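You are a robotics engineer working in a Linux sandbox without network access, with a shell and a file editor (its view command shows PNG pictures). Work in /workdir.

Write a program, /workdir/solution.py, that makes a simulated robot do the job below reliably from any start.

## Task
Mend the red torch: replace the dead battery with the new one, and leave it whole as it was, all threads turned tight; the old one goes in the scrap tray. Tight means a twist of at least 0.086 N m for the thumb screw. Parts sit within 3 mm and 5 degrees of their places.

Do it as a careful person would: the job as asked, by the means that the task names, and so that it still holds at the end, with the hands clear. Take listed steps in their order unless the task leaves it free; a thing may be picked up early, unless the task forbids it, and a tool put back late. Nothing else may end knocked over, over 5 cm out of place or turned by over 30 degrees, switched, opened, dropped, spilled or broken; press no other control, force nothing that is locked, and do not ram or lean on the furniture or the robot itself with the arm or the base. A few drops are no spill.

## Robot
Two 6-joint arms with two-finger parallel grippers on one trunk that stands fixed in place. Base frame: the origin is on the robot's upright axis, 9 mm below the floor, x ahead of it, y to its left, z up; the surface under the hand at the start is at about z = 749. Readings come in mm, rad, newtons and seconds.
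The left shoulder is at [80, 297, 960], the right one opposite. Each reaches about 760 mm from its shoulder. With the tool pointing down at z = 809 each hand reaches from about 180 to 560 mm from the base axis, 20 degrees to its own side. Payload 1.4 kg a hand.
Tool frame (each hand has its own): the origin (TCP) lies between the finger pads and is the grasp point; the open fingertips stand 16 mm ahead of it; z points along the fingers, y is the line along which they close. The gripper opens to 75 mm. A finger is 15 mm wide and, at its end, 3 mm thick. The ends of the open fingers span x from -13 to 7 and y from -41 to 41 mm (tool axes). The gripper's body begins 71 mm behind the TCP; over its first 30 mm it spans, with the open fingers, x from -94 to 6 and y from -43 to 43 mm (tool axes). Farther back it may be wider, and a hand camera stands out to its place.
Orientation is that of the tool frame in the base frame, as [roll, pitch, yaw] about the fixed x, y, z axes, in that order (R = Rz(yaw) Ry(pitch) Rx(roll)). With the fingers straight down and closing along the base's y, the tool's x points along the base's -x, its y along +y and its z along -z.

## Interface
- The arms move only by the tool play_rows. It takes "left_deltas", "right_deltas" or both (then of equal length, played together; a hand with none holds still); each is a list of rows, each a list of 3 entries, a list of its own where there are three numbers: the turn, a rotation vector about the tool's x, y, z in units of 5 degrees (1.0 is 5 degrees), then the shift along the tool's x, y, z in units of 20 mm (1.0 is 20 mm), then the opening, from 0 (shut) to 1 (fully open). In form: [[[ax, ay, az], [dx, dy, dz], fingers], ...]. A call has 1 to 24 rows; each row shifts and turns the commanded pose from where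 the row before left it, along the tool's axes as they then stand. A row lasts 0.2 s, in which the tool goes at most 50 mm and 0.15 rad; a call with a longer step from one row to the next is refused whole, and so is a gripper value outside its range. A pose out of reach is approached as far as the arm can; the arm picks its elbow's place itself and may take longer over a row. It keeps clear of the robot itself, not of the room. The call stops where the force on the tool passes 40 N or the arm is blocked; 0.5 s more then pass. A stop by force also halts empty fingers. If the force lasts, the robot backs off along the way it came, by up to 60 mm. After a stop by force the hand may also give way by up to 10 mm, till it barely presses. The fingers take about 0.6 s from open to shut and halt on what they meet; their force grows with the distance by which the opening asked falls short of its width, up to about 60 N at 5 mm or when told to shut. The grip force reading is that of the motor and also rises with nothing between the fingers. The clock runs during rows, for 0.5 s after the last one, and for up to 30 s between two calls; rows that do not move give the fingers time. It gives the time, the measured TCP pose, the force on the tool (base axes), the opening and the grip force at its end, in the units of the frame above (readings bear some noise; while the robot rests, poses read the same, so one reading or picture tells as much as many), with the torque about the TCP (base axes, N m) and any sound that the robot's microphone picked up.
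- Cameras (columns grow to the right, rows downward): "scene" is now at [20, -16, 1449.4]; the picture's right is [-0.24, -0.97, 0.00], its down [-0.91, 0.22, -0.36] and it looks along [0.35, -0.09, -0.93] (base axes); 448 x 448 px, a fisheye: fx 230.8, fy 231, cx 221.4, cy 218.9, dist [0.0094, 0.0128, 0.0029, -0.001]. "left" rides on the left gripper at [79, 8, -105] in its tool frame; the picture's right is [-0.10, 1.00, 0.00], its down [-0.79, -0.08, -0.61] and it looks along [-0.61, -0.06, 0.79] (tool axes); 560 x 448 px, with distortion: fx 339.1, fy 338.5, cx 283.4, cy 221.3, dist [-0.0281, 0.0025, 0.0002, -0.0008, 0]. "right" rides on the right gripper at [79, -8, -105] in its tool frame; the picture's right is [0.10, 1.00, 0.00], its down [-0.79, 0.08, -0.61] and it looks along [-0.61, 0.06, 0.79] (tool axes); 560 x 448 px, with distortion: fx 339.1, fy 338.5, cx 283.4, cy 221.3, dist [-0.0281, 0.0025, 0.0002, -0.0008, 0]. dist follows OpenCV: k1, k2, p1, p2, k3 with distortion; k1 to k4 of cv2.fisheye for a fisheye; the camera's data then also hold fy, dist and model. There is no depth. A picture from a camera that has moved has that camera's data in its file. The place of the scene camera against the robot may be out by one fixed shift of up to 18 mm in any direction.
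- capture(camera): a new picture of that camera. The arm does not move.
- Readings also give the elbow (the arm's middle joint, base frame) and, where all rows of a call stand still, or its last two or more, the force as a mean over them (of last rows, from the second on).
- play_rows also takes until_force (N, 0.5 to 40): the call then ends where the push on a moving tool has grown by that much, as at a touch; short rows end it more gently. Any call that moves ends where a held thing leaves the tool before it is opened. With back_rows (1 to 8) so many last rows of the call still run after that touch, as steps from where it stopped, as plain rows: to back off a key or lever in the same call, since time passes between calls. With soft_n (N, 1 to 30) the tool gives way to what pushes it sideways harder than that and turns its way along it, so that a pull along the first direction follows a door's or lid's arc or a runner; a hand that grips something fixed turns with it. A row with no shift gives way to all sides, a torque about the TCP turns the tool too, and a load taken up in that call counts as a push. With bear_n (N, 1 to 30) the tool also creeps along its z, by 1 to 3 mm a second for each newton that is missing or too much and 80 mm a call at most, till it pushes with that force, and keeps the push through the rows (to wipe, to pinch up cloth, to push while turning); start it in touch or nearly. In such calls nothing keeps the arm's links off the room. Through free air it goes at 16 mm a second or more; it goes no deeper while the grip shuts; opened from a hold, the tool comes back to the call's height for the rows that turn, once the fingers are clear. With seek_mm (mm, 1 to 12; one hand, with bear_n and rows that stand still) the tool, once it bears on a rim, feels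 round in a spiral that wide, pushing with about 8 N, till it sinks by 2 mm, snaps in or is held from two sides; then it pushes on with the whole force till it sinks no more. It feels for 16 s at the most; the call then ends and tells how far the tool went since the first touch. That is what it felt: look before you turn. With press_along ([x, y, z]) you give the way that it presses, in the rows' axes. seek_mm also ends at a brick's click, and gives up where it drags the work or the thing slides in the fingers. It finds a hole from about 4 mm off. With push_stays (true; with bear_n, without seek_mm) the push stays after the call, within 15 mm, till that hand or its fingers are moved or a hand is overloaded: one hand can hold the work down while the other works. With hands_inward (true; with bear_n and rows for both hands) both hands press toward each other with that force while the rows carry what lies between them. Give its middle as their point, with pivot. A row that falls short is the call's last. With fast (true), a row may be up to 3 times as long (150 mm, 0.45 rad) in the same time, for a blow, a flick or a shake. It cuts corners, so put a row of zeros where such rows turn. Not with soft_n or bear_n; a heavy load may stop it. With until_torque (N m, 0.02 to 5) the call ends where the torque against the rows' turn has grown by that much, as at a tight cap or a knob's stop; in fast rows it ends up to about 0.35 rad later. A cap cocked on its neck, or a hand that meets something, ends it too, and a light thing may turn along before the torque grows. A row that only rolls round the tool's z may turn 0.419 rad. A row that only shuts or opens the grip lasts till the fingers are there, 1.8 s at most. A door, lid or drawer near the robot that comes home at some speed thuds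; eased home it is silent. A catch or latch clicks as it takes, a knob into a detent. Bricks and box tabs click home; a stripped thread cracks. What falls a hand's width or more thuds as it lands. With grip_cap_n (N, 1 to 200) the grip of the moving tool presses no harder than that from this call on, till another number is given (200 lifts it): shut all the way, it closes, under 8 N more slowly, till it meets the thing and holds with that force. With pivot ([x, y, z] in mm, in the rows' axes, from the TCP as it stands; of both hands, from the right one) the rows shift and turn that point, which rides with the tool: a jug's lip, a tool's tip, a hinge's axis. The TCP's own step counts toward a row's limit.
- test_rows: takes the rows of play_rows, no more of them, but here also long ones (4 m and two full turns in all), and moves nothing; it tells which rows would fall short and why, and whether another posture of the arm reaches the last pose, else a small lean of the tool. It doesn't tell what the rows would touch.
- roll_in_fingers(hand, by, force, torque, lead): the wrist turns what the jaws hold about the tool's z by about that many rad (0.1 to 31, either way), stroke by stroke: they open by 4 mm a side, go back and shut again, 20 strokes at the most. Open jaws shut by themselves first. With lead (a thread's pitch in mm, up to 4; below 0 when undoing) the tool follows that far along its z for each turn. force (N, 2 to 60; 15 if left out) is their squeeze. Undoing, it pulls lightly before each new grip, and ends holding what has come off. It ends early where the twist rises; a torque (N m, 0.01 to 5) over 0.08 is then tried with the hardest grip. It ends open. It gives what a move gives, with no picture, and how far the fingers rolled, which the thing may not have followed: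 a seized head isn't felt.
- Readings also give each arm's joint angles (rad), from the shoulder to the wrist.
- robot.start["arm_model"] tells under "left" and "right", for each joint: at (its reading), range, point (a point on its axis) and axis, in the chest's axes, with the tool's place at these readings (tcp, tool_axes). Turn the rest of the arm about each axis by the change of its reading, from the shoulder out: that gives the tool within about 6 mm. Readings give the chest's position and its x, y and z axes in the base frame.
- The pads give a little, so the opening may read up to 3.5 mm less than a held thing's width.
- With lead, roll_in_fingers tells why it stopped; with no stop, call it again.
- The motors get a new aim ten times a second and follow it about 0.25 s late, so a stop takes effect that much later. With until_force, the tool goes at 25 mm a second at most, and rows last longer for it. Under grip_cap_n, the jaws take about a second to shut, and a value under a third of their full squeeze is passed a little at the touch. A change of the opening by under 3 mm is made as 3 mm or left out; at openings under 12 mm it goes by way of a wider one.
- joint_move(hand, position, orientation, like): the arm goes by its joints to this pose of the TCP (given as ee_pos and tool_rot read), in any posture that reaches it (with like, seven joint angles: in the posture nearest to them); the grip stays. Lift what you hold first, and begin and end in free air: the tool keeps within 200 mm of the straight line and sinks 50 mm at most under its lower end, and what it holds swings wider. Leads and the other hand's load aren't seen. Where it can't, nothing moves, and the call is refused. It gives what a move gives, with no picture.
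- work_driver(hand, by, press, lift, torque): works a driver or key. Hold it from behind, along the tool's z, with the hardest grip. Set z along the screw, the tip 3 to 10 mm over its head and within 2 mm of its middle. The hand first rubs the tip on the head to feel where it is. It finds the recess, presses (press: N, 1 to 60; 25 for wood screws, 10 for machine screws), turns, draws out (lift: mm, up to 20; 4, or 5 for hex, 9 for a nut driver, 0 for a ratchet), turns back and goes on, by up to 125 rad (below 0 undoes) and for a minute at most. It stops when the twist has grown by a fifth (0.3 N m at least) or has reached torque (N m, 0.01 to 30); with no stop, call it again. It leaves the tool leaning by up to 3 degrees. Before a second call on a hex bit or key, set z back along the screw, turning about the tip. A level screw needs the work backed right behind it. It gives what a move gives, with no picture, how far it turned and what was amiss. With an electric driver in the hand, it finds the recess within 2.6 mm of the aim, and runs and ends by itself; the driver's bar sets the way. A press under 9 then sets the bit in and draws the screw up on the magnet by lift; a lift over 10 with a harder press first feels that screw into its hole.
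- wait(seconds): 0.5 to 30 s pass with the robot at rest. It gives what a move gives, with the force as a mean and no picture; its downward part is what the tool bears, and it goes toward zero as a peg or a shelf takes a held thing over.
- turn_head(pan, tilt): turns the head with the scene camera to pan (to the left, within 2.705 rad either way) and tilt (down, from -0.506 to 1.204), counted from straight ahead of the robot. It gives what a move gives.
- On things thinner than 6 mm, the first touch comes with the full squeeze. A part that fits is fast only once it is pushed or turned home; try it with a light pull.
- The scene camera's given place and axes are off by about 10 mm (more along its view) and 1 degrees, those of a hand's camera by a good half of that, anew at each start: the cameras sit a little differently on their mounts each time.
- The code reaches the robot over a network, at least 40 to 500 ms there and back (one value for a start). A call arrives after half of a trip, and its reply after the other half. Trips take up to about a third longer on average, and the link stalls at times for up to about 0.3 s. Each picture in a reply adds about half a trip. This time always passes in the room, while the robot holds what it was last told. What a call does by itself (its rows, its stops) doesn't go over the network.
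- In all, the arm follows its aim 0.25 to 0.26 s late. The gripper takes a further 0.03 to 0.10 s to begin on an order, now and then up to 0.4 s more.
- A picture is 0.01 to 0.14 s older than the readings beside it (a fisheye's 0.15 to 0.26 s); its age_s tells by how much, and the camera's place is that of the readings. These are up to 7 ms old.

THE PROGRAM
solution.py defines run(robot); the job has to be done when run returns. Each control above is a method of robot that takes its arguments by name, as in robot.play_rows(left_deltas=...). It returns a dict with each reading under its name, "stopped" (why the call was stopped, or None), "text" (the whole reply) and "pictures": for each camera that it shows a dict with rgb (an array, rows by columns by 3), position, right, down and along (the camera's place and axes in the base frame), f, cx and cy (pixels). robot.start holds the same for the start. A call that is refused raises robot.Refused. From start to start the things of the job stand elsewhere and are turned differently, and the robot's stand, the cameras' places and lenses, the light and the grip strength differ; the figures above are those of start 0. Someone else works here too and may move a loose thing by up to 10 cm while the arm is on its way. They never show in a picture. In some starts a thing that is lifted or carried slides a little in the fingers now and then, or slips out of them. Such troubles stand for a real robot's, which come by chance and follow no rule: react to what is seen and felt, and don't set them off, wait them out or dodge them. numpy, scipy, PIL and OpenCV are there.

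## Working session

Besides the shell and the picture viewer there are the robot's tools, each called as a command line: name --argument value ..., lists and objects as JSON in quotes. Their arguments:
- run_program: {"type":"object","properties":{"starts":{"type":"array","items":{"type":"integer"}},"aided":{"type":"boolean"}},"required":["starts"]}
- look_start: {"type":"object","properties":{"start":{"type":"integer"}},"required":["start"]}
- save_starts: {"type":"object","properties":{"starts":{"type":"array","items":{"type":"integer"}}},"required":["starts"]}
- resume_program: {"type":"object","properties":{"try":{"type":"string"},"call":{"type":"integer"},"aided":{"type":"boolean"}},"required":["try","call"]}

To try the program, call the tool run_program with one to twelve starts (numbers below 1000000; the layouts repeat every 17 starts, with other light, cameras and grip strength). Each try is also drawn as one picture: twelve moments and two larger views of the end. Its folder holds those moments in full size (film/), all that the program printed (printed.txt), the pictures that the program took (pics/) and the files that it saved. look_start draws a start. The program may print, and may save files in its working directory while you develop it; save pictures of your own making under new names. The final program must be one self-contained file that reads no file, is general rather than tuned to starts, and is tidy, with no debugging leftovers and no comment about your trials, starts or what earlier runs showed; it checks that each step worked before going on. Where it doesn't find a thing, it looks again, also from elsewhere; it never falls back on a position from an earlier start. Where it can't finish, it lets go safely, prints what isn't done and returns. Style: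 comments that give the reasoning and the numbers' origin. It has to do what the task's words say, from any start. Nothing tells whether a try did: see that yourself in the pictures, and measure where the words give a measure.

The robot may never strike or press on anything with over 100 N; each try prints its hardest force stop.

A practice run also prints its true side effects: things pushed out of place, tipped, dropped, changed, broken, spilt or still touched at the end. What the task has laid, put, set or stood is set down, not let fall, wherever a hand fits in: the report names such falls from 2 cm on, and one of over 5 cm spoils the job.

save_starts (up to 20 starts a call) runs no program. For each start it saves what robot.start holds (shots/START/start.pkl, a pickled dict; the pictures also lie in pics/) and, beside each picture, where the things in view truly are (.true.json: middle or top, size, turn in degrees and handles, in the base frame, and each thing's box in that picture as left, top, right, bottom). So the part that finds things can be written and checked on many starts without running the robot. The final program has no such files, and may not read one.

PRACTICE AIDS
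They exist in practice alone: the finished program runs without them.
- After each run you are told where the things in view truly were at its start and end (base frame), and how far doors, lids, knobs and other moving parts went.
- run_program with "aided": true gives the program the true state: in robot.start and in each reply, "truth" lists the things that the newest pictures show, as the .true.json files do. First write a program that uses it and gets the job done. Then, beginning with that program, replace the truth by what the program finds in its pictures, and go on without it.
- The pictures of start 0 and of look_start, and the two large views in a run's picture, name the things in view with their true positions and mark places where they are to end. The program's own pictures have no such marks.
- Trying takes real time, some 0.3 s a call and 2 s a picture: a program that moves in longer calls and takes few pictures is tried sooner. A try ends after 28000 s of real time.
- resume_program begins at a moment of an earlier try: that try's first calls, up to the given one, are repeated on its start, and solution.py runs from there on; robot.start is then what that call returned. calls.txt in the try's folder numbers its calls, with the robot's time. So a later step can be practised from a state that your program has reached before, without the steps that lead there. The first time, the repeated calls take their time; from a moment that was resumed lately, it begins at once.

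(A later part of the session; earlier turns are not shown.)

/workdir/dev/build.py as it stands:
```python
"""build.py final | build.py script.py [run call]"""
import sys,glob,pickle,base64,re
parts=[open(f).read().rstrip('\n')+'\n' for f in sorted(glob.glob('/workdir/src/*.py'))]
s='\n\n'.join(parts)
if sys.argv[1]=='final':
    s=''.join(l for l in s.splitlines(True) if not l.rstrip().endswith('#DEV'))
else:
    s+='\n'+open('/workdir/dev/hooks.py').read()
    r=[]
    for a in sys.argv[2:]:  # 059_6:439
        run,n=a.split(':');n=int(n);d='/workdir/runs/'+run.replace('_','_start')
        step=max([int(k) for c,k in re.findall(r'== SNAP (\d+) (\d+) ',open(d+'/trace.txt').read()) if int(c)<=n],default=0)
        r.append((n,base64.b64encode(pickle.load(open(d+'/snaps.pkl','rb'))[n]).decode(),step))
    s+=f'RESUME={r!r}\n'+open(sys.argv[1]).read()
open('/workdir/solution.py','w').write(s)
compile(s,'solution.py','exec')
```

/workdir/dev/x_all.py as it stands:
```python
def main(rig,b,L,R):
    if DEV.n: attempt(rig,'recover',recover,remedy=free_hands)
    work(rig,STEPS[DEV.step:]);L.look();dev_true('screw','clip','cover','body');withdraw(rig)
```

```bash
cd /workdir && cat src/60_planning.py src/70_handling.py
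```

```text
# ---------------------------------------------------------------------------------------------
# Planning which hand takes a part how, and where it puts it
# ---------------------------------------------------------------------------------------------

RELEASE = 14  # the jaws open by this much to let go: 7 mm a side clear the arm's sway on the way up


class Move(NamedTuple):
    arm: Arm
    reach: np.ndarray  # the tool in the part's frame before the jaws shut
    grasp: np.ndarray  # and once they have turned the part square to them
    goal: np.ndarray
    part: Part  # as it lies
    jaws: float  # their opening while they reach for it


# The ways to hold a battery, as turns that bring the jaws' line to y: across its width, across a
# diagonal (33 degrees from that), across its thickness, and that also when it stands on end.
# With each goes the roll that takes it past its next tipping point on the way to lying flat.
HOLDS = ([(np.eye(4), 0), (turn("x", 180), -66)]
         + [(turn("x", s * roll), -s * tip) for roll, tip in ((33, 10), (90, 48), (147, 34)) for s in BOTH]
         + [(turn("y", s * 90) @ turn("x", 90), -60) for s in BOTH])


def as_it_lies(name, T):
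    """A part the way it offers itself to the jaws at the pose T, its own frame in that one's, and
    the roll with which to set it down."""
    part, (hold, tip) = PARTS[name], max(HOLDS, key=lambda way: way[0][2, :3] @ T[2, :3])
    if not tip:
        return part, hold, tip
    posture = standing(part.shape, hold)
    _, y, z = apply(posture, part.shape.solids[0].points).T
    posture = shift(0, -(y.min() + y.max()) / 2) @ posture
    shape = Shape([solid for solid in placed(part.shape, posture) if solid.outline])
    widest = min(z[y > y.max() - 1].max(), z[y < y.min() + 1].max())
    return part._replace(shape=shape, width=np.ptp(y), grip=(0, widest - 7), offsets=(0,)), posture, tip


def grasp_pose(part, yaw, pitch, offset=0, skew=0, roll=0):
    x, z = part.grip
    z = max(z, 1.5 + 5.8 * np.sin(abs(pitch) * DEG))  # a leaning fingertip has one corner lower
    # A leaning pad trails behind its tip, so the tip goes that much further.
    ahead = min(part.shape.points[:, 2].max() - z, 20) / 2 * np.tan(pitch * DEG) - offset
    return (shift(x, 0, z) @ turn("z", yaw) @ shift(ahead) @ turn("x", roll) @ pointing(skew, pitch)
            @ shift(0, 0, -TIP))


def free_places(rig, name, kept):
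    """Poses on the bare bench where a part has room all round, the best in each 6 cm square and
    30 degrees, and what each costs. 'kept' are outlines that had better stay free."""
    belief = rig.belief
    x, y, yaw = (a.ravel() for a in np.meshgrid(range(-380, 260, 20), range(-270, 180, 20), range(0, 360, 15)))
    poses = np.array([turn("z", a) for a in yaw])
    poses[:, 0, 3], poses[:, 1, 3] = x, y
    skin = belief.skin(name, name)
    skin = skin[np.unique(np.floor(skin[:, :2] / 12), axis=0, return_index=True)[1]]
    outlines = apply(poses, skin)
    taken = [apply(inv(T), shape.skin) for shape, T in Space(rig, [name]).things]
    room, spare = (rig.bench.clearance(outlines, np.vstack(taken + more)).min(1) for more in ([], kept))
    cost = norm(np.c_[x, y] - PARTS[name].parking) / 200 + np.abs(wrap(yaw)) / 360
    cost += ramp(room, 40, 18) + 3 * (spare < 25)
    # No hand gets close to a leaflet or within 20 cm of the trunk, so a place well away from both is better.
    from_trunk = [norm(np.c_[x, y] - arm.shoulder[:2]) for arm in rig.arms]
    from_trunk.append((belief.value["cradle"] @ poses)[:, 0, 3])
    cost += 2 * ramp(rig.bench.from_leaflets(outlines).min(1), 110, 20) + 2 * ramp(np.min(from_trunk, axis=0), 330, 230)
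    order = np.argsort(cost)
    order = order[room[order] > 18]
    best = order[np.unique(np.c_[x // 60, y // 60, yaw // 30][order], axis=0, return_index=True)[1]]
    return poses[best], cost[best]


def plan(rig, name, goals=None, care=1, without=(), snug=False):
    """The cheapest chain of moves that takes a part to one of the goals, or with none given to a
    free place. Where one grasp can't serve both ends, the part is set down on the way and taken
    anew. 'care' weighs how much an upright, central grasp matters at the goal. 'without' names
    things that will be out of the way. With 'snug' the fingertips may brush the part's neighbours."""
    belief = rig.belief
    here, seated = belief.pose(name), belief.rides_on(name, ["body"])
    free, free_cost = free_places(rig, name, rig.bench.kept if goals is None else [])
    part, posture, tip = as_it_lies(name, here)
    if tip and goals is not None:
        raise Trouble(f"the {name} has tipped over")
    # Narrow jaws come down on the torch's rim, where wide ones might shut on its walls.
    here, jaws = here @ inv(posture), round(part.width + 10) if snug or seated else wide_open(part)
    places = free @ standing(part.shape, turn("x", tip)) if tip else free
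    places = places if goals is None else np.concatenate([places, goals])

    # Columns are grasps. Rows are places, the first of them being the ways to reach for the part.
    styles = list(itertools.product((0, 180), (*range(0, 57, 4), -10, -20), part.offsets[:1 if seated else None]))
    best = 0
    if seated and "battery" in name:  # a hand that leans back leaves the bulkhead to the other one
        styles, best = [(0, pitch, 0) for pitch in range(12, 57, 4)], 24
    askew = [(0, 0)] if seated else list(itertools.product(range(-30, 31, 10), (0, -10, 10)))
    reaches = np.array([[grasp_pose(part, *style, *way) for style in styles] for way in askew])
    grasps = reaches[askew.index((0, 0))]
    tools = np.concatenate([here @ reaches, places[:, None] @ grasps])
    row = np.arange(len(tools))
    at_start, given = row < len(askew), row >= len(askew) + len(free)
    at_goal = ~at_start if goals is None else given
    awkward = np.array([max((pitch - best) / 50, (best - pitch) / 20) + offset / 30 for _, pitch, offset in styles])
    extra = np.r_[np.abs(askew) @ [1 / 7, 1 / 4], free_cost, np.zeros(given.sum())]
    cost = 0.5 + extra[:, None] + np.select([given, at_start & seated], [care, 8], 1)[:, None] * awkward
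    room = np.hstack([arm.room(tools) for arm in rig.arms])
    # The limits are known to about a centimetre. An arm that has met one keeps further from them.
    wary = np.repeat([1 + min(arm.shortfalls, 3) for arm in rig.arms], len(styles))
    cost = np.where(room > -4, np.tile(cost, 2) + 2 * wary ** 2 * ramp(room, 6 + 6 * wary, -4), np.inf)
    # At the torch the left hand comes from behind, where neither reflector nor handle hides its work.
    cost[given & (care > 1) | at_start & seated, len(styles):] += 6

    space = Space(rig, [name, *without])

    @functools.lru_cache(maxsize=None)
    def clear(row, column):
        """Whether the hand has room. The fingers need 4 mm, the gripper's body with its longer lever 12."""
        arm = rig.arms[column // len(styles)]
        T = tools[row, column % len(styles)]
        points = hand_points(arm.hand, jaws if at_start[row] else round(part.width + (0 if tip else RELEASE)))
        X, above_tips = apply(T, points), points[:, 2] < 0
        nested = given[row] or at_start[row] and (seated or snug)
        return (X[above_tips, 2].min() > 6
                and arm.apart(T, rest_pose(rig.other(arm))) > norm(part.shape.points).max() - 10
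                and space.gap(X[above_tips | (not nested)]) > (-2 if snug and at_start[row] else 4)
                and space.gap(X[points[:, 2] < -70]) > (4 if snug else 12) and X[:, 0].max() < WALL_X + 10 * snug
                and (not at_start[row] or part.shape.gap(apply(inv(here), X)) > 2))

    # Room is slow to test, so it is tested only along the cheapest chain, till one passes.
    while True:
        to_go = np.where(at_goal, 0, np.inf)
        for _ in range(4):
            arriving = cost + np.where(at_start, np.inf, to_go)[:, None]
            leaving = cost + arriving.min(0)
            to_go = np.where(at_goal, 0, leaving.min(1))
        first = to_go[at_start].argmin()
        if np.isinf(to_go[first]):
            if not snug:
                return plan(rig, name, goals, care, without, True)
            raise Trouble(f"no hand can take the {name} from where it is to where it has to go")
        chain = []
        while not at_goal[first]:
            column = leaving[first].argmin()
            chain.append((first, column, arriving[:, column].argmin()))
            first = chain[-1][2]
        blocked = [(row, column) for a, column, b in chain for row in (a, b) if not clear(row, column)]
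        if not blocked:
            break
        cost[tuple(zip(*blocked))] = np.inf
    dev_say("plan", name, *[(rig.arms[c // len(styles)].hand, styles[c % len(styles)], askew[a] if at_start[a] else '', round(room[a, c]), ff(to_vector(places[b - len(askew)])[[0, 1, 5]], 0)) for a, c, b in chain])  #DEV
    moves = []
    for a, column, b in chain:
        hand, style = divmod(column, len(styles))
        reach, grasp = inv(posture) @ [reaches[a, style] if at_start[a] else grasps[style], grasps[style]]
        moves.append(Move(rig.arms[hand], reach, grasp, places[b - len(askew)] @ posture, part, jaws))
    return moves


def wide_open(part):
    return min(round(1.4 * part.width + 16), FULL_OPENING)
# ---------------------------------------------------------------------------------------------
# Taking parts up and setting them down
# ---------------------------------------------------------------------------------------------

PADS = shift(-1, 0, TIP - 4)  # where the pads bear on a part, in the tool frame


def lies_flat(T):
    """Whether a part at the pose T lies upright on the bench itself."""
    return lean_of(T) < 9 and T[2, 3] < 8


def off_seat(belief, name):
    return to_vector(inv(PARTS[name].seat) @ belief.pose(name, "body"))


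def unmoved(arm, name):
    """Looks whether a loose thing still is where it was, unless that is hidden from here. If it
    isn't, it is searched for."""
    belief, shape = arm.belief, arm.belief.shape[name]
    before, picture = belief.pose(name), see(arm)
    view = belief.pose(picture.camera)
    X = apply(inv(view) @ before, shape.skin)
    shown = picture.shows(picture.project(X)) & (cast(belief.scene(view, [name]), unit(X))[0] > norm(X))
    if belief.rides_on(name, ["body"]) or name in PARTS and shown.mean() < 0.45:
        return True
    belief.loosen(name, LYING)
    fallen = not lies_flat(before)
    enough = 0.75 if fallen else 0.55
    if belief.fit(picture, [name], enough) < enough and not spot(arm.rig, picture, name, shape, before, fallen):
        find(arm.rig, name, shape, before, name in PARTS)
        return False
    return norm(to_vector(inv(before) @ belief.pose(name))) < 8


def reach_for(rig, name, goals=None, care=1):
    """Plans a part's way and brings the open jaws round it. Returns the moves."""
    belief = rig.belief
    for _ in range(6):
        moves = plan(rig, name, goals, care)
        arm, reach, _, _, part, jaws = moves[0]
        above = part.shape.points[:, 2].max() - part.grip[1] + 6
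        go(arm, raised(belief.pose(name) @ reach, above + 28), jaws)
        if unmoved(arm, name):
            arm.move(raised(belief.pose(name) @ reach, above))
            if unmoved(arm, name):
                arm.settle(raised(belief.pose(name) @ reach, above), 2)
                arm.settle(belief.pose(name) @ reach, 1)
                return moves
    raise Trouble(f"the {name} doesn't stay where it is seen")


def holding(arm):
    """Whether the opening suits the held part's width, within the 3 mm that the pads give."""
    return abs(arm.opening - arm.held_width) < 3


def take_hold(move, name, squeeze=None):
    """Shuts the jaws, which centre the part between them and turn it square."""
    arm, belief, part = move.arm, move.arm.belief, move.part
    arm.grip(0, squeeze or part.squeeze)
    for _ in range(2):
        if 0.4 < arm.opening - part.width < 10:  # friction holds it askew
            arm.grip(min(arm.opening + 6, FULL_OPENING))
            arm.grip(0)
    if abs(arm.opening - part.width) > 3:
        arm.grip(move.jaws)
        if belief.parent[name] == "cradle":
            arm.rig.lost.add(name)
        raise Trouble(f"the jaws didn't get hold of the {name}")
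    kept = from_vector(to_vector(belief.pose(name, arm.hand) @ move.reach) * [1, 0, 1, 0, 1, 0])
    belief.put(name, kept @ inv(move.grasp), SEATED, arm.hand)
    belief.loosen(name, spread([1, 0.15, 0.8], [0.25, 0.6, 0.3]), move.grasp @ PADS)
    arm.held, arm.held_width, belief.load[arm.hand] = name, part.width, part.weight


def watch(arm):
    """Looks at the torch and at how the held part sits in the fingers, where it may have slid."""
    belief, name = arm.belief, arm.held
    if not holding(arm):
        raise Trouble(f"the {name} has slipped out")
    # Right over the body, the cover hides all of it but a glossy sliver, which would mislead a fit.
    hidden = name == "cover" and norm(belief.pose(name, "body")[:2, 3]) < 20
    picture = arm.look() if hidden else see(arm)
    pads, slide = inv(belief.value[name]) @ PADS, spread([1, 0, 1], [0, 1.5, 0])
    belief.loosen(name, 0.4 * slide, pads)
    enough = 0.7 if PARTS[name].weight > 1 else 0.4  # a heavy part swings far once it slides
    share = belief.fit(picture, [name], enough)
    if share < enough:
        guesses = [PADS @ turn("y", angle) @ inv(pads) for angle in range(-30, 31, 10)]
        if not belief.refit(picture, name, guesses, spread([3, 0.5, 3], [2, 4.5, 2]), pads, max(share + 0.12, 0.55)):
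            belief.fit(picture, [name])


def open_jaws(arm, onto, sigma):
    """Opens the jaws with no strain left in the arm, so that the hand doesn't jump."""
    belief, name = arm.belief, arm.held
    belief.load[arm.hand] = 0.0
    arm.press(arm.pose, 0 * UP, 12)
    belief.attach(name, onto, sigma)
    arm.held = None
    arm.grip(min(arm.opening + RELEASE, FULL_OPENING))


def let_go(arm, onto, sigma):
    open_jaws(arm, onto, sigma)
    if abs(arm.pose[2, 1]) > 0.3:  # the part leans on the lower finger, which eases it down
        arm.move(arm.pose @ shift(0, 0, -20), 3)
    arm.move(raised(arm.pose, 45))


def lower(arm, goal, onto=None):
    """Carries the held part to a place on the bench, or in a thing, which may get moved meanwhile."""
    belief, name = arm.belief, arm.held
    place = inv(belief.pose(onto or "cradle")) @ goal
    for _ in range(4):
        go(arm, raised(belief.pose(onto or "cradle") @ place, 36 if onto else 20) @ inv(belief.value[name]))
        watch(arm)
        if not onto or unmoved(arm, onto):
            break
    T = belief.pose(onto or "cradle") @ place @ inv(belief.value[name])
    if arm.room(T) < -25:
        raise Trouble(f"the place for the {name} is out of reach")
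    arm.move(raised(T, 8), 15)
    belief.load[arm.hand] = 0.0
    arm.press(raised(T, -2), -1.0 * UP)
    if apply(arm.pose - T, arm.point)[2] > 7:
        raise Trouble(f"something is in the way under the {name}")


def set_down(arm, goal, onto=None):
    name = arm.held
    lower(arm, goal, onto)
    let_go(arm, "cradle", LYING + spread(1, [1, 3, 1]))
    unmoved(arm, name)


def fetch(rig, name, goals=None, care=1, unseat=take_hold):
    """Takes a part up, by way of other places if need be, so that it can go to one of the goals.
    Returns that last move. 'unseat' takes it out of the torch."""
    for _ in range(6):
        move, *more = reach_for(rig, name, goals, care)
        (unseat if rig.belief.parent[name] == "body" else take_hold)(move, name)
        if not more:
            return move
        set_down(move.arm, move.goal)
    raise Trouble(f"the {name} doesn't get to where it has to go")


class Fitting:
    """The held part on its way into a seat, which is given in the frame of another thing."""

    def __init__(self, arm, frame, seat):
        self.arm, self.belief, self.name, self.frame, self.seat = arm, arm.belief, arm.held, frame, seat

    def tool(self, height, x=0.0, y=0.0):
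        """The tool's pose with the part that far from its seat."""
        return self.belief.pose(self.frame) @ shift(x, y, height) @ self.seat @ inv(self.belief.value[self.name])

    @property
    def offset(self):
        return (self.belief.pose(self.name, self.frame) - self.seat)[:3, 3]

    @property
    def height(self):
        return self.offset[2]

    def sink(self, height, within, twist=0):
        """Lowers the part to a height. The arm lands within about a millimetre; if the part
        catches on the way, it is rubbed lightly across the spot till it drops in."""
        self.arm.press(self.tool(height), 0 * UP, 3)
        caught = self.height
        dev_say("down", caught)  #DEV
        if caught > height + within:
            star = [r * turn("z", a + twist)[:2, 0] for a in (0, 60, 120) for r in (1, 2, 1, 0, -1, -2, -1, 0)]
            self.arm.drive([(self.tool(caught, *2.5 * p), -1.1 * UP, None) for p in star])
            self.arm.press(self.tool(height), 0 * UP)
            dev_say("rubbed", self.height)  #DEV
        return self.height < height + within

    def enter(self, rim):
        """Brings the part over its seat and down past the height 'rim', where it can catch."""
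        arm = self.arm
        go(arm, self.tool(rim + 22))
        watch(arm)
        for attempt in range(5):
            arm.settle(self.tool(rim + 5), 0.8)
            watch(arm)
            arm.settle(self.tool(rim + 3), 0.6)
            dev_say("hover", inv(self.seat) @ self.belief.pose(self.name, self.frame))  #DEV
            if norm(self.offset[:2]) > 6:  # farther than the rubbing reaches
                continue
            # The first step is short, so that a part that catches isn't turned in the fingers.
            if all(self.sink(max(rim - depth, 1.5), 3.2, 25 * attempt) for depth in (5, 9)):
                return
            jolted(self.belief)
        raise Trouble(f"the {self.name} doesn't go in")


def drawn_out(arm):
    """How far the held part is over its seat. A part that sticks brings the torch up with it."""
    belief = arm.belief
    belief.loosen("body", spread([2, 1, 4], [3, 3, 0.5]))
    see(arm)
    height = Fitting(arm, "body", PARTS[arm.held].seat).height
    dev_say("out", height, belief.pose("body"))  #DEV
    jolted(belief)
    return height
```

```bash
cd /workdir && cat src/50_arms.py; cat dev/dry.py
```

```text
# ---------------------------------------------------------------------------------------------
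# Moving the arms
# ---------------------------------------------------------------------------------------------

class Trouble(Exception):
    """A step did not work out."""


class Space:
    """The things that a hand has to keep clear of: all but those named and what rides on them."""

    def __init__(self, rig, without):
        self.things = [(shape, inv(rig.belief.pose(name)))
                       for name, shape in rig.belief.shape.items() if not rig.belief.rides_on(name, without)]
        self.things += [(LEAFLET, inv(T)) for T in rig.bench.leaflets]

    def gap(self, points):
        return min((shape.gap(apply(T, points)) for shape, T in self.things), default=40)


class Arm:
    """One arm. It is told true poses in the cradle's frame and commands what leads there. Its
    joints are springs, so a push is set by how far the command lies beyond the tool."""

    def __init__(self, rig, hand):
        self.rig, self.hand, self.belief = rig, hand, rig.belief
        self.command = self.read  # rows count from the last commanded pose
        self.jaws = FULL_OPENING
        self.lag = np.zeros(6)  # degrees by which the joints lately came to rest off their command
        self.lead = np.zeros(6)  # degrees by which they were last sent further against friction
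        self.intent = self.pose, 0 * UP  # the pose and the push last asked for
        self.held, self.held_width = None, 0.0
        self.shortfalls = 0

    @property
    def read(self):
        return self.belief.read[self.hand]

    @property
    def pose(self):
        return self.belief.pose(self.hand)

    @property
    def base(self):
        return inv(self.belief.value["cradle"])

    @property
    def shoulder(self):
        return apply(self.base, shoulder(self.hand))

    @property
    def opening(self):
        return self.belief.opening[self.hand]

    @property
    def point(self):
        """What has to be in the right place, in the tool frame: the held part's foot or the fingertips."""
        return self.belief.value[self.held][:3, 3] if self.held else TIP * UP

    def joints(self, T):
        return inverse(self.hand, inv(self.base) @ T @ inv(self.belief.value[self.hand]), LEAST_BEND)

    def room(self, T):
        """Degrees or mm left to the nearest limit, for one pose or many."""
        q, stretch = self.joints(T)
        q = np.stack([q, q - self.belief.value[self.hand + " offsets"]])  # true and as read
        balls = apply(T, HAND_BALLS[:, :3])
        x, _, z = np.moveaxis(apply(inv(self.base), balls), -1, 0)
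        gaps = np.min([x - CHEST_X - HAND_BALLS[:, 4] * ramp(z, BEAM_TOP + 50, BEAM_TOP), WALL_X - balls[..., 0],
                       self.rig.bench.from_leaflets(balls)], axis=0) - HAND_BALLS[:, 3]
        return np.min([np.minimum(q - JOINT_LOW, JOINT_HIGH - q).min((0, -1)), stretch, gaps.min(-1)], axis=0)

    def balls(self, T):
        """Middles and radii of balls that cover the arm's links (the first 18), its hand and its load."""
        joints = apply(self.base, forward(self.hand, self.joints(T)[0])[1])
        links = np.linspace(joints[1:4], joints[2:5], 6).reshape(-1, 3)
        load = apply(T, self.belief.skin(self.held, self.hand)) if self.held else links[:0]
        return (np.vstack([links, apply(T, HAND_BALLS[:, :3]), load]),
                np.r_[np.full(len(links), 50), HAND_BALLS[:, 3], np.full(len(load), 30)])

    def surface(self, heights=(0,)):
        """Points on the hand as it stands, raised by each of the heights, for distance queries."""
        X = apply(self.pose, hand_points(self.hand, round(self.opening)))
        return KDTree(np.vstack([X + height * UP for height in heights]))

    def apart(self, T, other_pose, hands=True):
        """The gap between the arms. That between the hands can be left out: their balls are coarse."""
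        (A, a), (B, b) = self.balls(T), self.rig.other(self).balls(other_pose)
        gaps = norm(A[:, None] - B) - a[:, None] - b
        return gaps.min() if hands else min(gaps[:18].min(), gaps[:, :18].min())

    def give(self, q):
        """The degrees that each joint gives way for each newton that the fingertips exert."""
        return torques(self.hand, q, TIP * UP) @ self.base[:3, :3].T / STIFFNESS[:, None]

    def aim(self, T, push):
        """The joint angles to command so that the tool exerts the force 'push' at T."""
        # Where the arm is too short the tool leans: each degree brings the wrist about 4 mm nearer.
        point = apply(T, self.point)
        pivot = shift(*point) @ turn("z", bearing(point - self.shoulder))
        T = pivot @ turn("y", np.clip(self.joints(T)[1] / 4, -8, 0)) @ inv(pivot) @ T
        q = true = self.joints(T)[0]
        for _ in range(5):
            error = self.belief.misreading(self.hand, q)[0]
            q = np.clip(true - error, JOINT_LOW, JOINT_HIGH)
        if norm(q + error - true) > 0.01:
            # The other joints make up for one at its limit, at the cost of the tool's direction.
            J = jacobian(self.hand, true, self.point) * spread(1, 0.5)[:, None]
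            q = lsq_linear(J, J @ (true - error), (JOINT_LOW, JOINT_HIGH), "bvls").x
            if apply(self.base @ forward(self.hand, q + error)[0], self.point)[2] < min(point[2], 150) - 12:
                raise Trouble(f"the {self.hand} arm can't get there")
        return q - self.lag + self.give(q) @ (push + self.belief.load[self.hand] * UP)

    def strain(self):
        """How far the joints lie behind their command beyond lag, friction and load, and their give."""
        q = inverse(self.hand, self.read)[0]
        give = self.give(q)
        idle_lag = self.lag - self.lead - give[:, 2] * self.belief.load[self.hand]
        behind = inverse(self.hand, self.command)[0] - q + idle_lag
        # A nearly straight elbow can bend by degrees without moving the tool, which is no strain.
        bending = unit(np.array([0, 1, -2, 1, 0, 0]))
        return behind - ramp(q[2] - FOREARM_BEND, 35, 20) * (behind @ bending) * bending, give

    @property
    def push(self):
        """The force that the tool exerts. The springs tell it far better than the motors do."""
        strain, give = self.strain()
        return np.linalg.lstsq(give, strain, rcond=None)[0]

    @property
    def twist(self):
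        """The torque in N m that the tool exerts about the upright, clockwise from above. It winds
        up the springs of shoulder and wrist in series."""
        wound = jacobian(self.hand, inverse(self.hand, self.read)[0]) @ self.strain()[0]
        return -wound[5] / (1 / STIFFNESS[0] + 1 / STIFFNESS[-1])

    def play(self, steps, **options):
        """Plays rows through a list of (command, opening)."""
        limits = (140, 25) if options.get("fast") else (48, 8.5)  # just under a row's
        starts = [self.command] + [T for T, _ in steps]
        steps = [(P, jaws) for start, (T, jaws) in zip(starts, steps) for P in line(start, T, *limits)]
        for first in range(0, len(steps), 24):
            rows, poses = [], [self.command]
            for T, jaws in steps[first:first + 24]:
                v = to_vector(inv(poses[-1]) @ T).round(5)
                rows.append([(v[3:] / 5).tolist(), (v[:3] / 20).tolist(), float(jaws) / FULL_OPENING])
                poses.append(T)
            self.command = poses[-1]  #DEV
            reply = self.rig.call("play_rows", **{self.hand + "_deltas": rows}, **options)
            self.command, self.jaws = poses[-1], jaws
            short = re.search(r"out of reach.*?row (\d+).*?short by ([\d.]+) mm", reply["text"])
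            if reply["stopped"]:
                self.command = self.read
            elif short:
                A, B = poses[int(short[1]) - 1:][:2]
                self.command = between(B, A, min(float(short[2]) / (norm((B - A)[:3, 3]) + 0.1), 1))
                self.shortfalls += 1
            else:
                continue
            if short or inverse(self.hand, self.read)[0][2] < FOREARM_BEND + 10:
                self.relax()
            self.intent = self.pose, 0 * UP
            raise Trouble(f"the {self.hand} arm {reply['stopped'] or 'is out of reach'}")

    def relax(self):
        """Commands the pose that the tool has. A stop does that by itself, but after a row that falls
        short the command is uncertain, and a straight elbow might go on to bend the wrong way."""
        q = np.clip(inverse(self.hand, self.read, 10)[0], JOINT_LOW, JOINT_HIGH)
        T = forward(self.hand, q)[0]
        with contextlib.suppress(Trouble):
            reply = self.rig.call("joint_move", hand=self.hand, position=T[:3, 3].tolist(),
                                  orientation=Rotation.from_matrix(T[:3, :3]).as_euler("xyz").tolist(),
                                  like=(np.insert(q, 2, 0) * DEG).tolist())
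            self.command = self.read if reply["stopped"] else T

    def drive(self, points, **options):
        """Goes through a list of (pose, push, opening). Each joint is sent further by what
        friction holds it back."""
        steps, last, self.lead = [], inverse(self.hand, self.read)[0], np.zeros(6)
        for T, push, jaws in points:
            q = self.aim(T, push)
            self.lead, last = np.clip(self.lead + 2 * (q - last), -FRICTION, FRICTION), q
            steps.append((forward(self.hand, np.clip(q + self.lead, JOINT_LOW, JOINT_HIGH))[0],
                          self.jaws if jaws is None else jaws))
        self.intent = points[-1][:2]
        self.play(steps, **options)

    def follow(self, poses, jaws=None):
        """Moves through free air, and learns the joints' lag from where they come to rest."""
        self.drive([(T, 0 * UP, jaws) for T in poses])
        self.lag = np.clip(self.lag - 0.35 * self.strain()[0], -2.5, 2.5)

    def move(self, T, mm=25.0, jaws=None):
        self.follow(line(self.pose, T, mm, 7), jaws)

    def settle(self, T, within=0.8, tries=4):
        """Moves to T again and again, since friction stops the arm short. Height matters least."""
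        for _ in range(tries):
            miss = apply(self.pose - T, self.point)
            if norm(miss * [1, 1, 0.5]) < within:
                break
            self.move(T, 12)

    def press(self, T, push, mm=6.0, **options):
        """Moves in touch with something, to T or as far toward it as the force 'push' gets."""
        start, before = self.intent
        n = len(line(start, T, mm, 3)) + int(3 * norm(push - before) / mm)  # the arm gives about 3 mm a newton
        shares = np.arange(1, n + 1) / n
        self.drive([(between(start, T, s), before + (push - before) * s, None) for s in shares], **options)

    def grip(self, jaws, force=None):
        self.play([(self.command, jaws)] * 2, **({} if force is None else {"grip_cap_n": force}))

    def detour(self, way, points):
        """The way bent round the other arm, the chest, the wall and the leaflets, as smoothly as
        can be. 'points' lie on the hand and its load."""
        other = self.rig.other(self)
        other_pose, other_hand = other.pose, other.surface()

        def danger(T):
            # The robot refuses to go on where its arms come within 35 to 45 mm of each other.
            X = apply(T, points)
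            gaps = [other_hand.query(X)[0].min() - 70, self.apart(T, other_pose, False) - 55,
                    self.rig.bench.from_leaflets(X).min() - 30, WALL_X - X[:, 0].max(), self.room(T)]
            return -np.minimum(gaps, 0).sum() / 20

        if not any(map(danger, way[1:-1])):
            return way
        bends = np.vstack([ring(0, 1)] + [ring(radius, 8) for radius in (20, 45, 75, 115)])
        jerk = (norm(bends[:, None] - bends) / 80) ** 2
        costs, routes = np.where(jerk[0] > 0, np.inf, 0), [way[:1]] * len(bends)
        for T in way[1:-1]:
            options, arriving = [shift(*by) @ T for by in bends], costs[:, None] + jerk
            costs = arriving.min(0) + [danger(P) ** 2 for P in options]
            routes = [routes[k] + [P] for k, P in zip(arriving.argmin(0), options)]
        return routes[(costs + jerk[0]).argmin()] + way[-1:]

    def travel(self, goal, jaws=None):
        """To 'goal' with all joints turning evenly, which keeps them in range. The way is lifted
        just enough to clear the things, so what slips out has little height to fall."""
        jaws = self.jaws if jaws is None else jaws
        space, base = Space(self.rig, [self.hand]), self.base
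        least = self.opening if self.held else 0
        points = [hand_points(self.hand, round(max(width, least))) for width in (self.jaws, jaws)]
        points = np.vstack(points + ([self.belief.skin(self.held, self.hand)] if self.held else []))

        def lift(T):
            X = apply(T, points)
            lowest = max(0, (self.rig.bench.headroom(X) - X[:, 2]).max())
            return next((h for h in lowest + np.arange(0, 150, 5) if space.gap(X + h * UP) > 15), 150)

        a, b = (inverse(self.hand, inv(base) @ T, LEAST_BEND)[0] for T in (self.pose, goal))
        n = int(max(np.abs(b - a).max() / 7, np.abs(b - a)[:3].max() / 4)) + 2
        way = self.detour([base @ forward(self.hand, q)[0] for q in np.linspace(a, b, n)], points)
        # Each lift begins a step early, lasts a step longer and then slopes off.
        steps = np.abs(np.arange(n)[:, None] - np.arange(n))
        lifts = (np.array([lift(T) for T in way]) - 20 * np.maximum(steps - 1, 0)).max(1)
        if lifts[0] > 12:
            self.move(raised(way[0], lifts[0]))
        self.follow([raised(T, h) for T, h in zip(way[1:-1], lifts[1:])] + [raised(goal, lifts[-1])]
                    + line(raised(goal, lifts[-1]), goal, 25, 7), jaws)

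    def view(self, point, distance, pitch=0.0, swing=0.0):
        """A pose from which the camera sees a point just short of the fingertips."""
        yaw = bearing(point - self.shoulder) + swing
        poses = []
        for lean in np.arange(pitch, 56, 5):
            T = turn("z", -swing) @ pointing(yaw, lean) @ turn("z", -swing)
            T = shift(*(point - apply(T @ camera_mount(self.hand), distance * unit(np.array([0, -0.25, 1]))))) @ T
            poses.append(raised(T, max(0, 130 - T[2, 3])))
        return poses[np.minimum(self.room(np.array(poses)), 8).argmax()]

    def look(self):
        return Picture(self.rig.call("capture", camera=self.hand)["pictures"][self.hand], self.hand)


class Rig:
    """The robot with its belief and with all that it has heard."""

    def __init__(self, robot):
        self.robot, self.readings, self.belief, self.sounds = robot, {}, Belief(), []
        self.note(robot.start)
        self.arms = self.left, self.right = Arm(self, "left"), Arm(self, "right")
        self.bench, self.lost = Bench(), set()

    def note(self, reply):
        self.readings.update(reply)
        if reply.get("heard"):
            self.sounds.append(str(reply["heard"]))
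        for hand in SIDE:
            T = shift(*self.readings[hand + "_ee_pos"])
            T[:3, :3] = Rotation.from_euler("xyz", self.readings[hand + "_tool_rot"]).as_matrix()
            self.belief.take_reading(hand, T, self.readings[hand + "_opening"])

    def call(self, control, **arguments):
        try:
            reply = getattr(self.robot, control)(**arguments)
        except self.robot.Refused as refusal:
            dev_say("refused", refusal)  #DEV
            raise Trouble(f"{control} was refused: {refusal}") from refusal
        self.note(reply)
        dev_call(self, control, arguments, reply)  #DEV
        return reply

    def heard(self, sound):
        return any(sound in sounds for sounds in self.sounds)

    def other(self, arm):
        return self.right if arm is self.left else self.left
"""kinematic dry run of the whole job: python3 dev/dry.py [shift seed] [starts]"""
exec(open('/workdir/dev/lib.py').read())
SEED=int(sys.argv[1]);starts=[int(a) for a in sys.argv[2:]] or [0,170,1,2,3,4,5,6,176,7,8,9,179,213,10,180,11,12,13,14,184,15,16,220]
class G: pass
def dev_say(*a):
    if a[0]=='hold': G.hold.append(round(a[1]))
    if os.environ.get('V'): builtins.print(*a)
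def dev_true(*a): pass
def check(arm):
    b=arm.belief;T=arm.pose;H=hand_points(arm.hand,round(arm.opening));X=apply(T,H);L=apply(T,b.skin(arm.held,arm.hand)) if arm.held else X[:0];A=np.vstack([X,L])
    for k,v in (('leaf',arm.rig.bench.from_leaflets(A).min()),('wall',370-A[:,0].max()),('room',arm.room(T)),('links',arm.apart(T,arm.rig.other(arm).pose,False)),('apart',norm((T-arm.rig.other(arm).pose)[:3,3])-300),('body',Space(arm.rig,[arm.hand]).gap(X[H[:,2]<-10]))):
        if G.step==1 and k in('room','wall'): continue
        if k=='apart':
            if v>0 or 'travel' not in [f.name for f in traceback.extract_stack()]: continue
            o=arm.rig.other(arm);v=norm(X[:,None]-apply(o.pose,hand_points(o.hand,round(o.opening)))).min()
        if v<G.worst.get(k,(1e9,))[0]: G.worst[k]=(v,G.step,arm.hand[0]+'/'+[f.name for f in traceback.extract_stack() if f.name not in('check','drive','<lambda>','move','press','settle')][-1][:8])
    if os.environ.get('W')==str(G.step)+arm.hand[0] and 'travel' in [f.name for f in traceback.extract_stack()]:
        o=arm.rig.other(arm);builtins.print(ff(T[:3,3],0),'z',ff(T[:3,2],1),'wrist',ff(apply(T,WRIST),0),'other',ff(o.pose[:3,3],0),ff(apply(o.pose,WRIST),0),'d',round(norm(X[:,None]-apply(o.pose,hand_points(o.hand,round(o.opening)))).min()),'room',round(arm.room(T)),'leaf',round(min(99,arm.rig.bench.from_leaflets(A).min())),'q',ff(arm.joints(T)[0],0))
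    if os.environ.get('B'):
        for n,sh in b.shape.items():
            if not b.rides_on(n,[arm.hand]) and (g:=sh.gap(apply(inv(b.pose(n)),X[H[:,2]<-10])))<3: builtins.print(G.step,arm.hand,n,round(g,1),ff(T[:3,3],0),ff(b.pose(n)[:3,3],0))
        if G.step>1 and arm.room(T)<-14: builtins.print(G.step,arm.hand,'room',ff(T[:3,3],0),'q',ff(arm.joints(T)[0],0),round(arm.joints(T)[1]),ff(apply(b.value['cradle']@T,HAND_BALLS[:,:3])[:,0]-HAND_BALLS[:,3],0))
def drive(self,points,**o):
    for T,push,jaws in points:
        q=self.aim(T,-self.belief.load[self.hand]*UP)
        if jaws is not None: self.jaws=jaws
        for P in line(self.read,forward(self.hand,q)[0],25,8):
            self.belief.read[self.hand]=self.command=P
            if not self.held: self.belief.opening[self.hand]=self.jaws
            check(self)
    self.intent=points[-1][:2]
Arm.drive=drive;Arm.relax=lambda s:None
def grip(self,jaws,force=None): self.jaws=jaws;self.belief.opening[self.hand]=jaws or G.w
Arm.grip=grip;Arm.twist=0.2;Rig.heard=lambda *a:True
Arm.follow=lambda self,poses,jaws=None:self.drive([(T,0*UP,jaws) for T in poses])
_th=take_hold
def take_hold(move,name,squeeze=None): G.w=move.part.width;_th(move,name,squeeze)
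fetch.__defaults__=(None,1,take_hold)
see=lambda *a:None;watch=see;sits=lambda arm,name,seat,*a:arm.belief.put(name,seat,SEATED,arm.belief.parent[name]) or True
clip_offset=lambda arm:go(arm, raised(over(arm, CLIP_TOP), 40), 50) or 0
def unmoved(arm,name):
    b=arm.belief
    if SEED and name==G.victim and G.step>=7 and b.parent[name]=='cradle' and sys._getframe(1).f_code.co_name in('reach_for','lower'):
        G.victim=None;P=b.pose(name)
        for _ in range(30):
            d=G.rng.uniform(60,100)*turn('z',G.rng.uniform(0,360))[:2,0];b.put(name,shift(*d)@P@turn('z',G.rng.uniform(-20,20)),LYING,'cradle');X=b.skin(name,'cradle')
            if Space(arm.rig,[name,'left','right']).gap(X)>12 and X[:,1].min()>-235 and X[:,0].max()<325: G.moved=name+' to '+ff(b.pose(name)[:2,3],0);return False
        b.put(name,P,LYING,'cradle')
    return True
drawn_out=lambda arm:Fitting(arm,'body',PARTS[arm.held].seat).height
def look(self): self.belief.value[self.name]=self.seat(self.belief.parent[self.name]);self.screw=self.belief.pose(self.name)
Knob.look=look
_sd=set_down
def set_down(arm,goal,onto=None):
    if not onto: G.places.append(arm.held[0]+arm.hand[0].upper()+ff(to_vector(goal)[[0,1]]/10,0).replace(' ',','))
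    _sd(arm,goal,onto)

def one(s):
    rig=fake(s);b=rig.belief;G.worst={};G.hold=[];G.places=[];G.step=1;G.rng=np.random.default_rng([s,SEED]);G.moved='';err=''
    G.victim=os.environ.get('VICTIM') or G.rng.choice(['cover','lamp','keeper','new battery','dead battery'])
    for h in SIDE: b.value[h+' sag']*=0;b.value[h+' trim']*=0
    try:
        lf,rig.bench.leaflets=rig.bench.leaflets,[]
        for arm in rig.arms[::-1]:
            for point,distance,swing in (((-60,-90,0),360,-40),((-90,-60,0),340,35),((-20,0,50),210,0)):
                T=arm.view(np.array(point),distance,swing=swing);rig.bench.leaflets=lf;go(arm,T)
        for G.step,(what,f,*a) in enumerate(STEPS[1:11 if SEED else None],2):
            if SEED and G.step<4: b.put(a[0],SOCKETS[a[0]],LYING,'block')
            else: f(rig,*a)
        withdraw(rig)
    except Trouble as e: err=f' !!! {G.step} {e}'
    lim=dict(links=35,leaf=10,wall=5,room=-12,apart=45,body=2)
    if SEED: lim=dict(links=25,leaf=8,wall=0,room=-20,apart=30,body=-2)
    if SEED and not err and all(v>=lim[k] for k,(v,_,_) in G.worst.items()): return
    return (f"{s} {G.moved} " if SEED else f"{s} {' '.join(G.places)} h{G.hold} ")+' '.join(f'{k}{v:.0f}@{st}{h}' for k,(v,st,h) in G.worst.items() if v<lim[k])+err
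with multiprocessing.Pool(2) as p:
    for r in p.imap(one,starts): r and builtins.print(r,flush=True)
```

```bash
cd /workdir && sed -i 's/sits=lambda arm,name,seat,\*a:arm.belief.put(name,seat,/sits=lambda arm,name,*a:arm.belief.put(name,PARTS[name].seat,/' dev/dry.py && python3 dev/build.py dev/x_all.py && (OMP_NUM_THREADS=1 python3 dev/dry.py 0 > /tmp/dry_out.txt 2>&1; cut -c1-170 /tmp/dry_out.txt)
```

```text
0 cL-32,11 lL-10,13 kL-2,-9 nR4,-17 h[15, 15] 
170 cL-30,17 lL-10,13 kL-6,-9 nR4,-15 h[15, 15] 
1 cL-2,-15 lL-4,15 kL-12,9 nR-20,-1 h[15, 15] 
2 cL-18,-7 lL-30,17 kL-8,-9 dL4,-15 nR-2,-17 h[15, 15] 
3 cL-2,-15 lL-10,15 kL-20,3 h[15, 15] 
4 cL-22,-7 lL-8,-11 kL-24,17 dL4,-15 nR2,-13 h[15, 15] 
5 cL4,-15 lL-30,17 kL-18,3 nL22,-17 h[15, 15] 
6 cL-4,-15 lL-10,15 kL-30,11 dL-18,-1 nL-18,-1 h[15, 15] 
176 cL-2,-15 lL-10,15 kL0,15 h[15, 15] 
7 cL0,-13 lL-12,13 kL-20,3 h[15, 15] 
8 cL8,-15 lL-12,15 kL10,11 dL18,-7 h[15, 15] 
9 cL-34,13 lL-6,13 kL-6,-9 nR4,-13 h[15, 15] leaf2@11l/travel
179 cL-34,13 lL-20,1 kL-14,-9 dL2,-13 nR4,-15 h[15, 15] leaf10@14l/grip
213 cL-34,13 lL-8,-11 kL-20,3 dL4,-15 nR4,-15 h[15, 15] 
10 cL-18,-9 lL-32,5 kL-18,3 dL2,-13 nR2,-11 h[15, 15] 
180 cL0,-13 lL16,9 kL-12,11 nL22,-1 h[15, 15] 
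11 cL-16,-9 lL-10,15 kL-4,-9 nR4,-15 h[15, 15] 
12 cL-20,-7 lL-10,15 kL-8,-9 dL4,-15 nL2,-15 h[15, 15] 
13 cL-4,-15 lL-10,15 kL-24,17 nL-18,-1 h[15, 15] 
14 cL-4,-15 lL-22,1 kL-22,17 nL-34,13 h[15, 15] 
184 cL-30,17 lL-4,-11 kL-22,17 nL6,-13 h[15, 15] leaf6@4l/travel room-16@5l/travel
15 cL-22,-9 lL-6,-17 kL-30,17 dL4,-15 nR-2,-9 h[15, 15] 
16 cL-2,-15 lL-10,13 kL0,13 h[15, 15] leaf7@8l/reach_fo
220 cL-2,-15 lL-28,3 kL-34,9 nR-20,-5 h[15, 15] apart44@7l/travel
```

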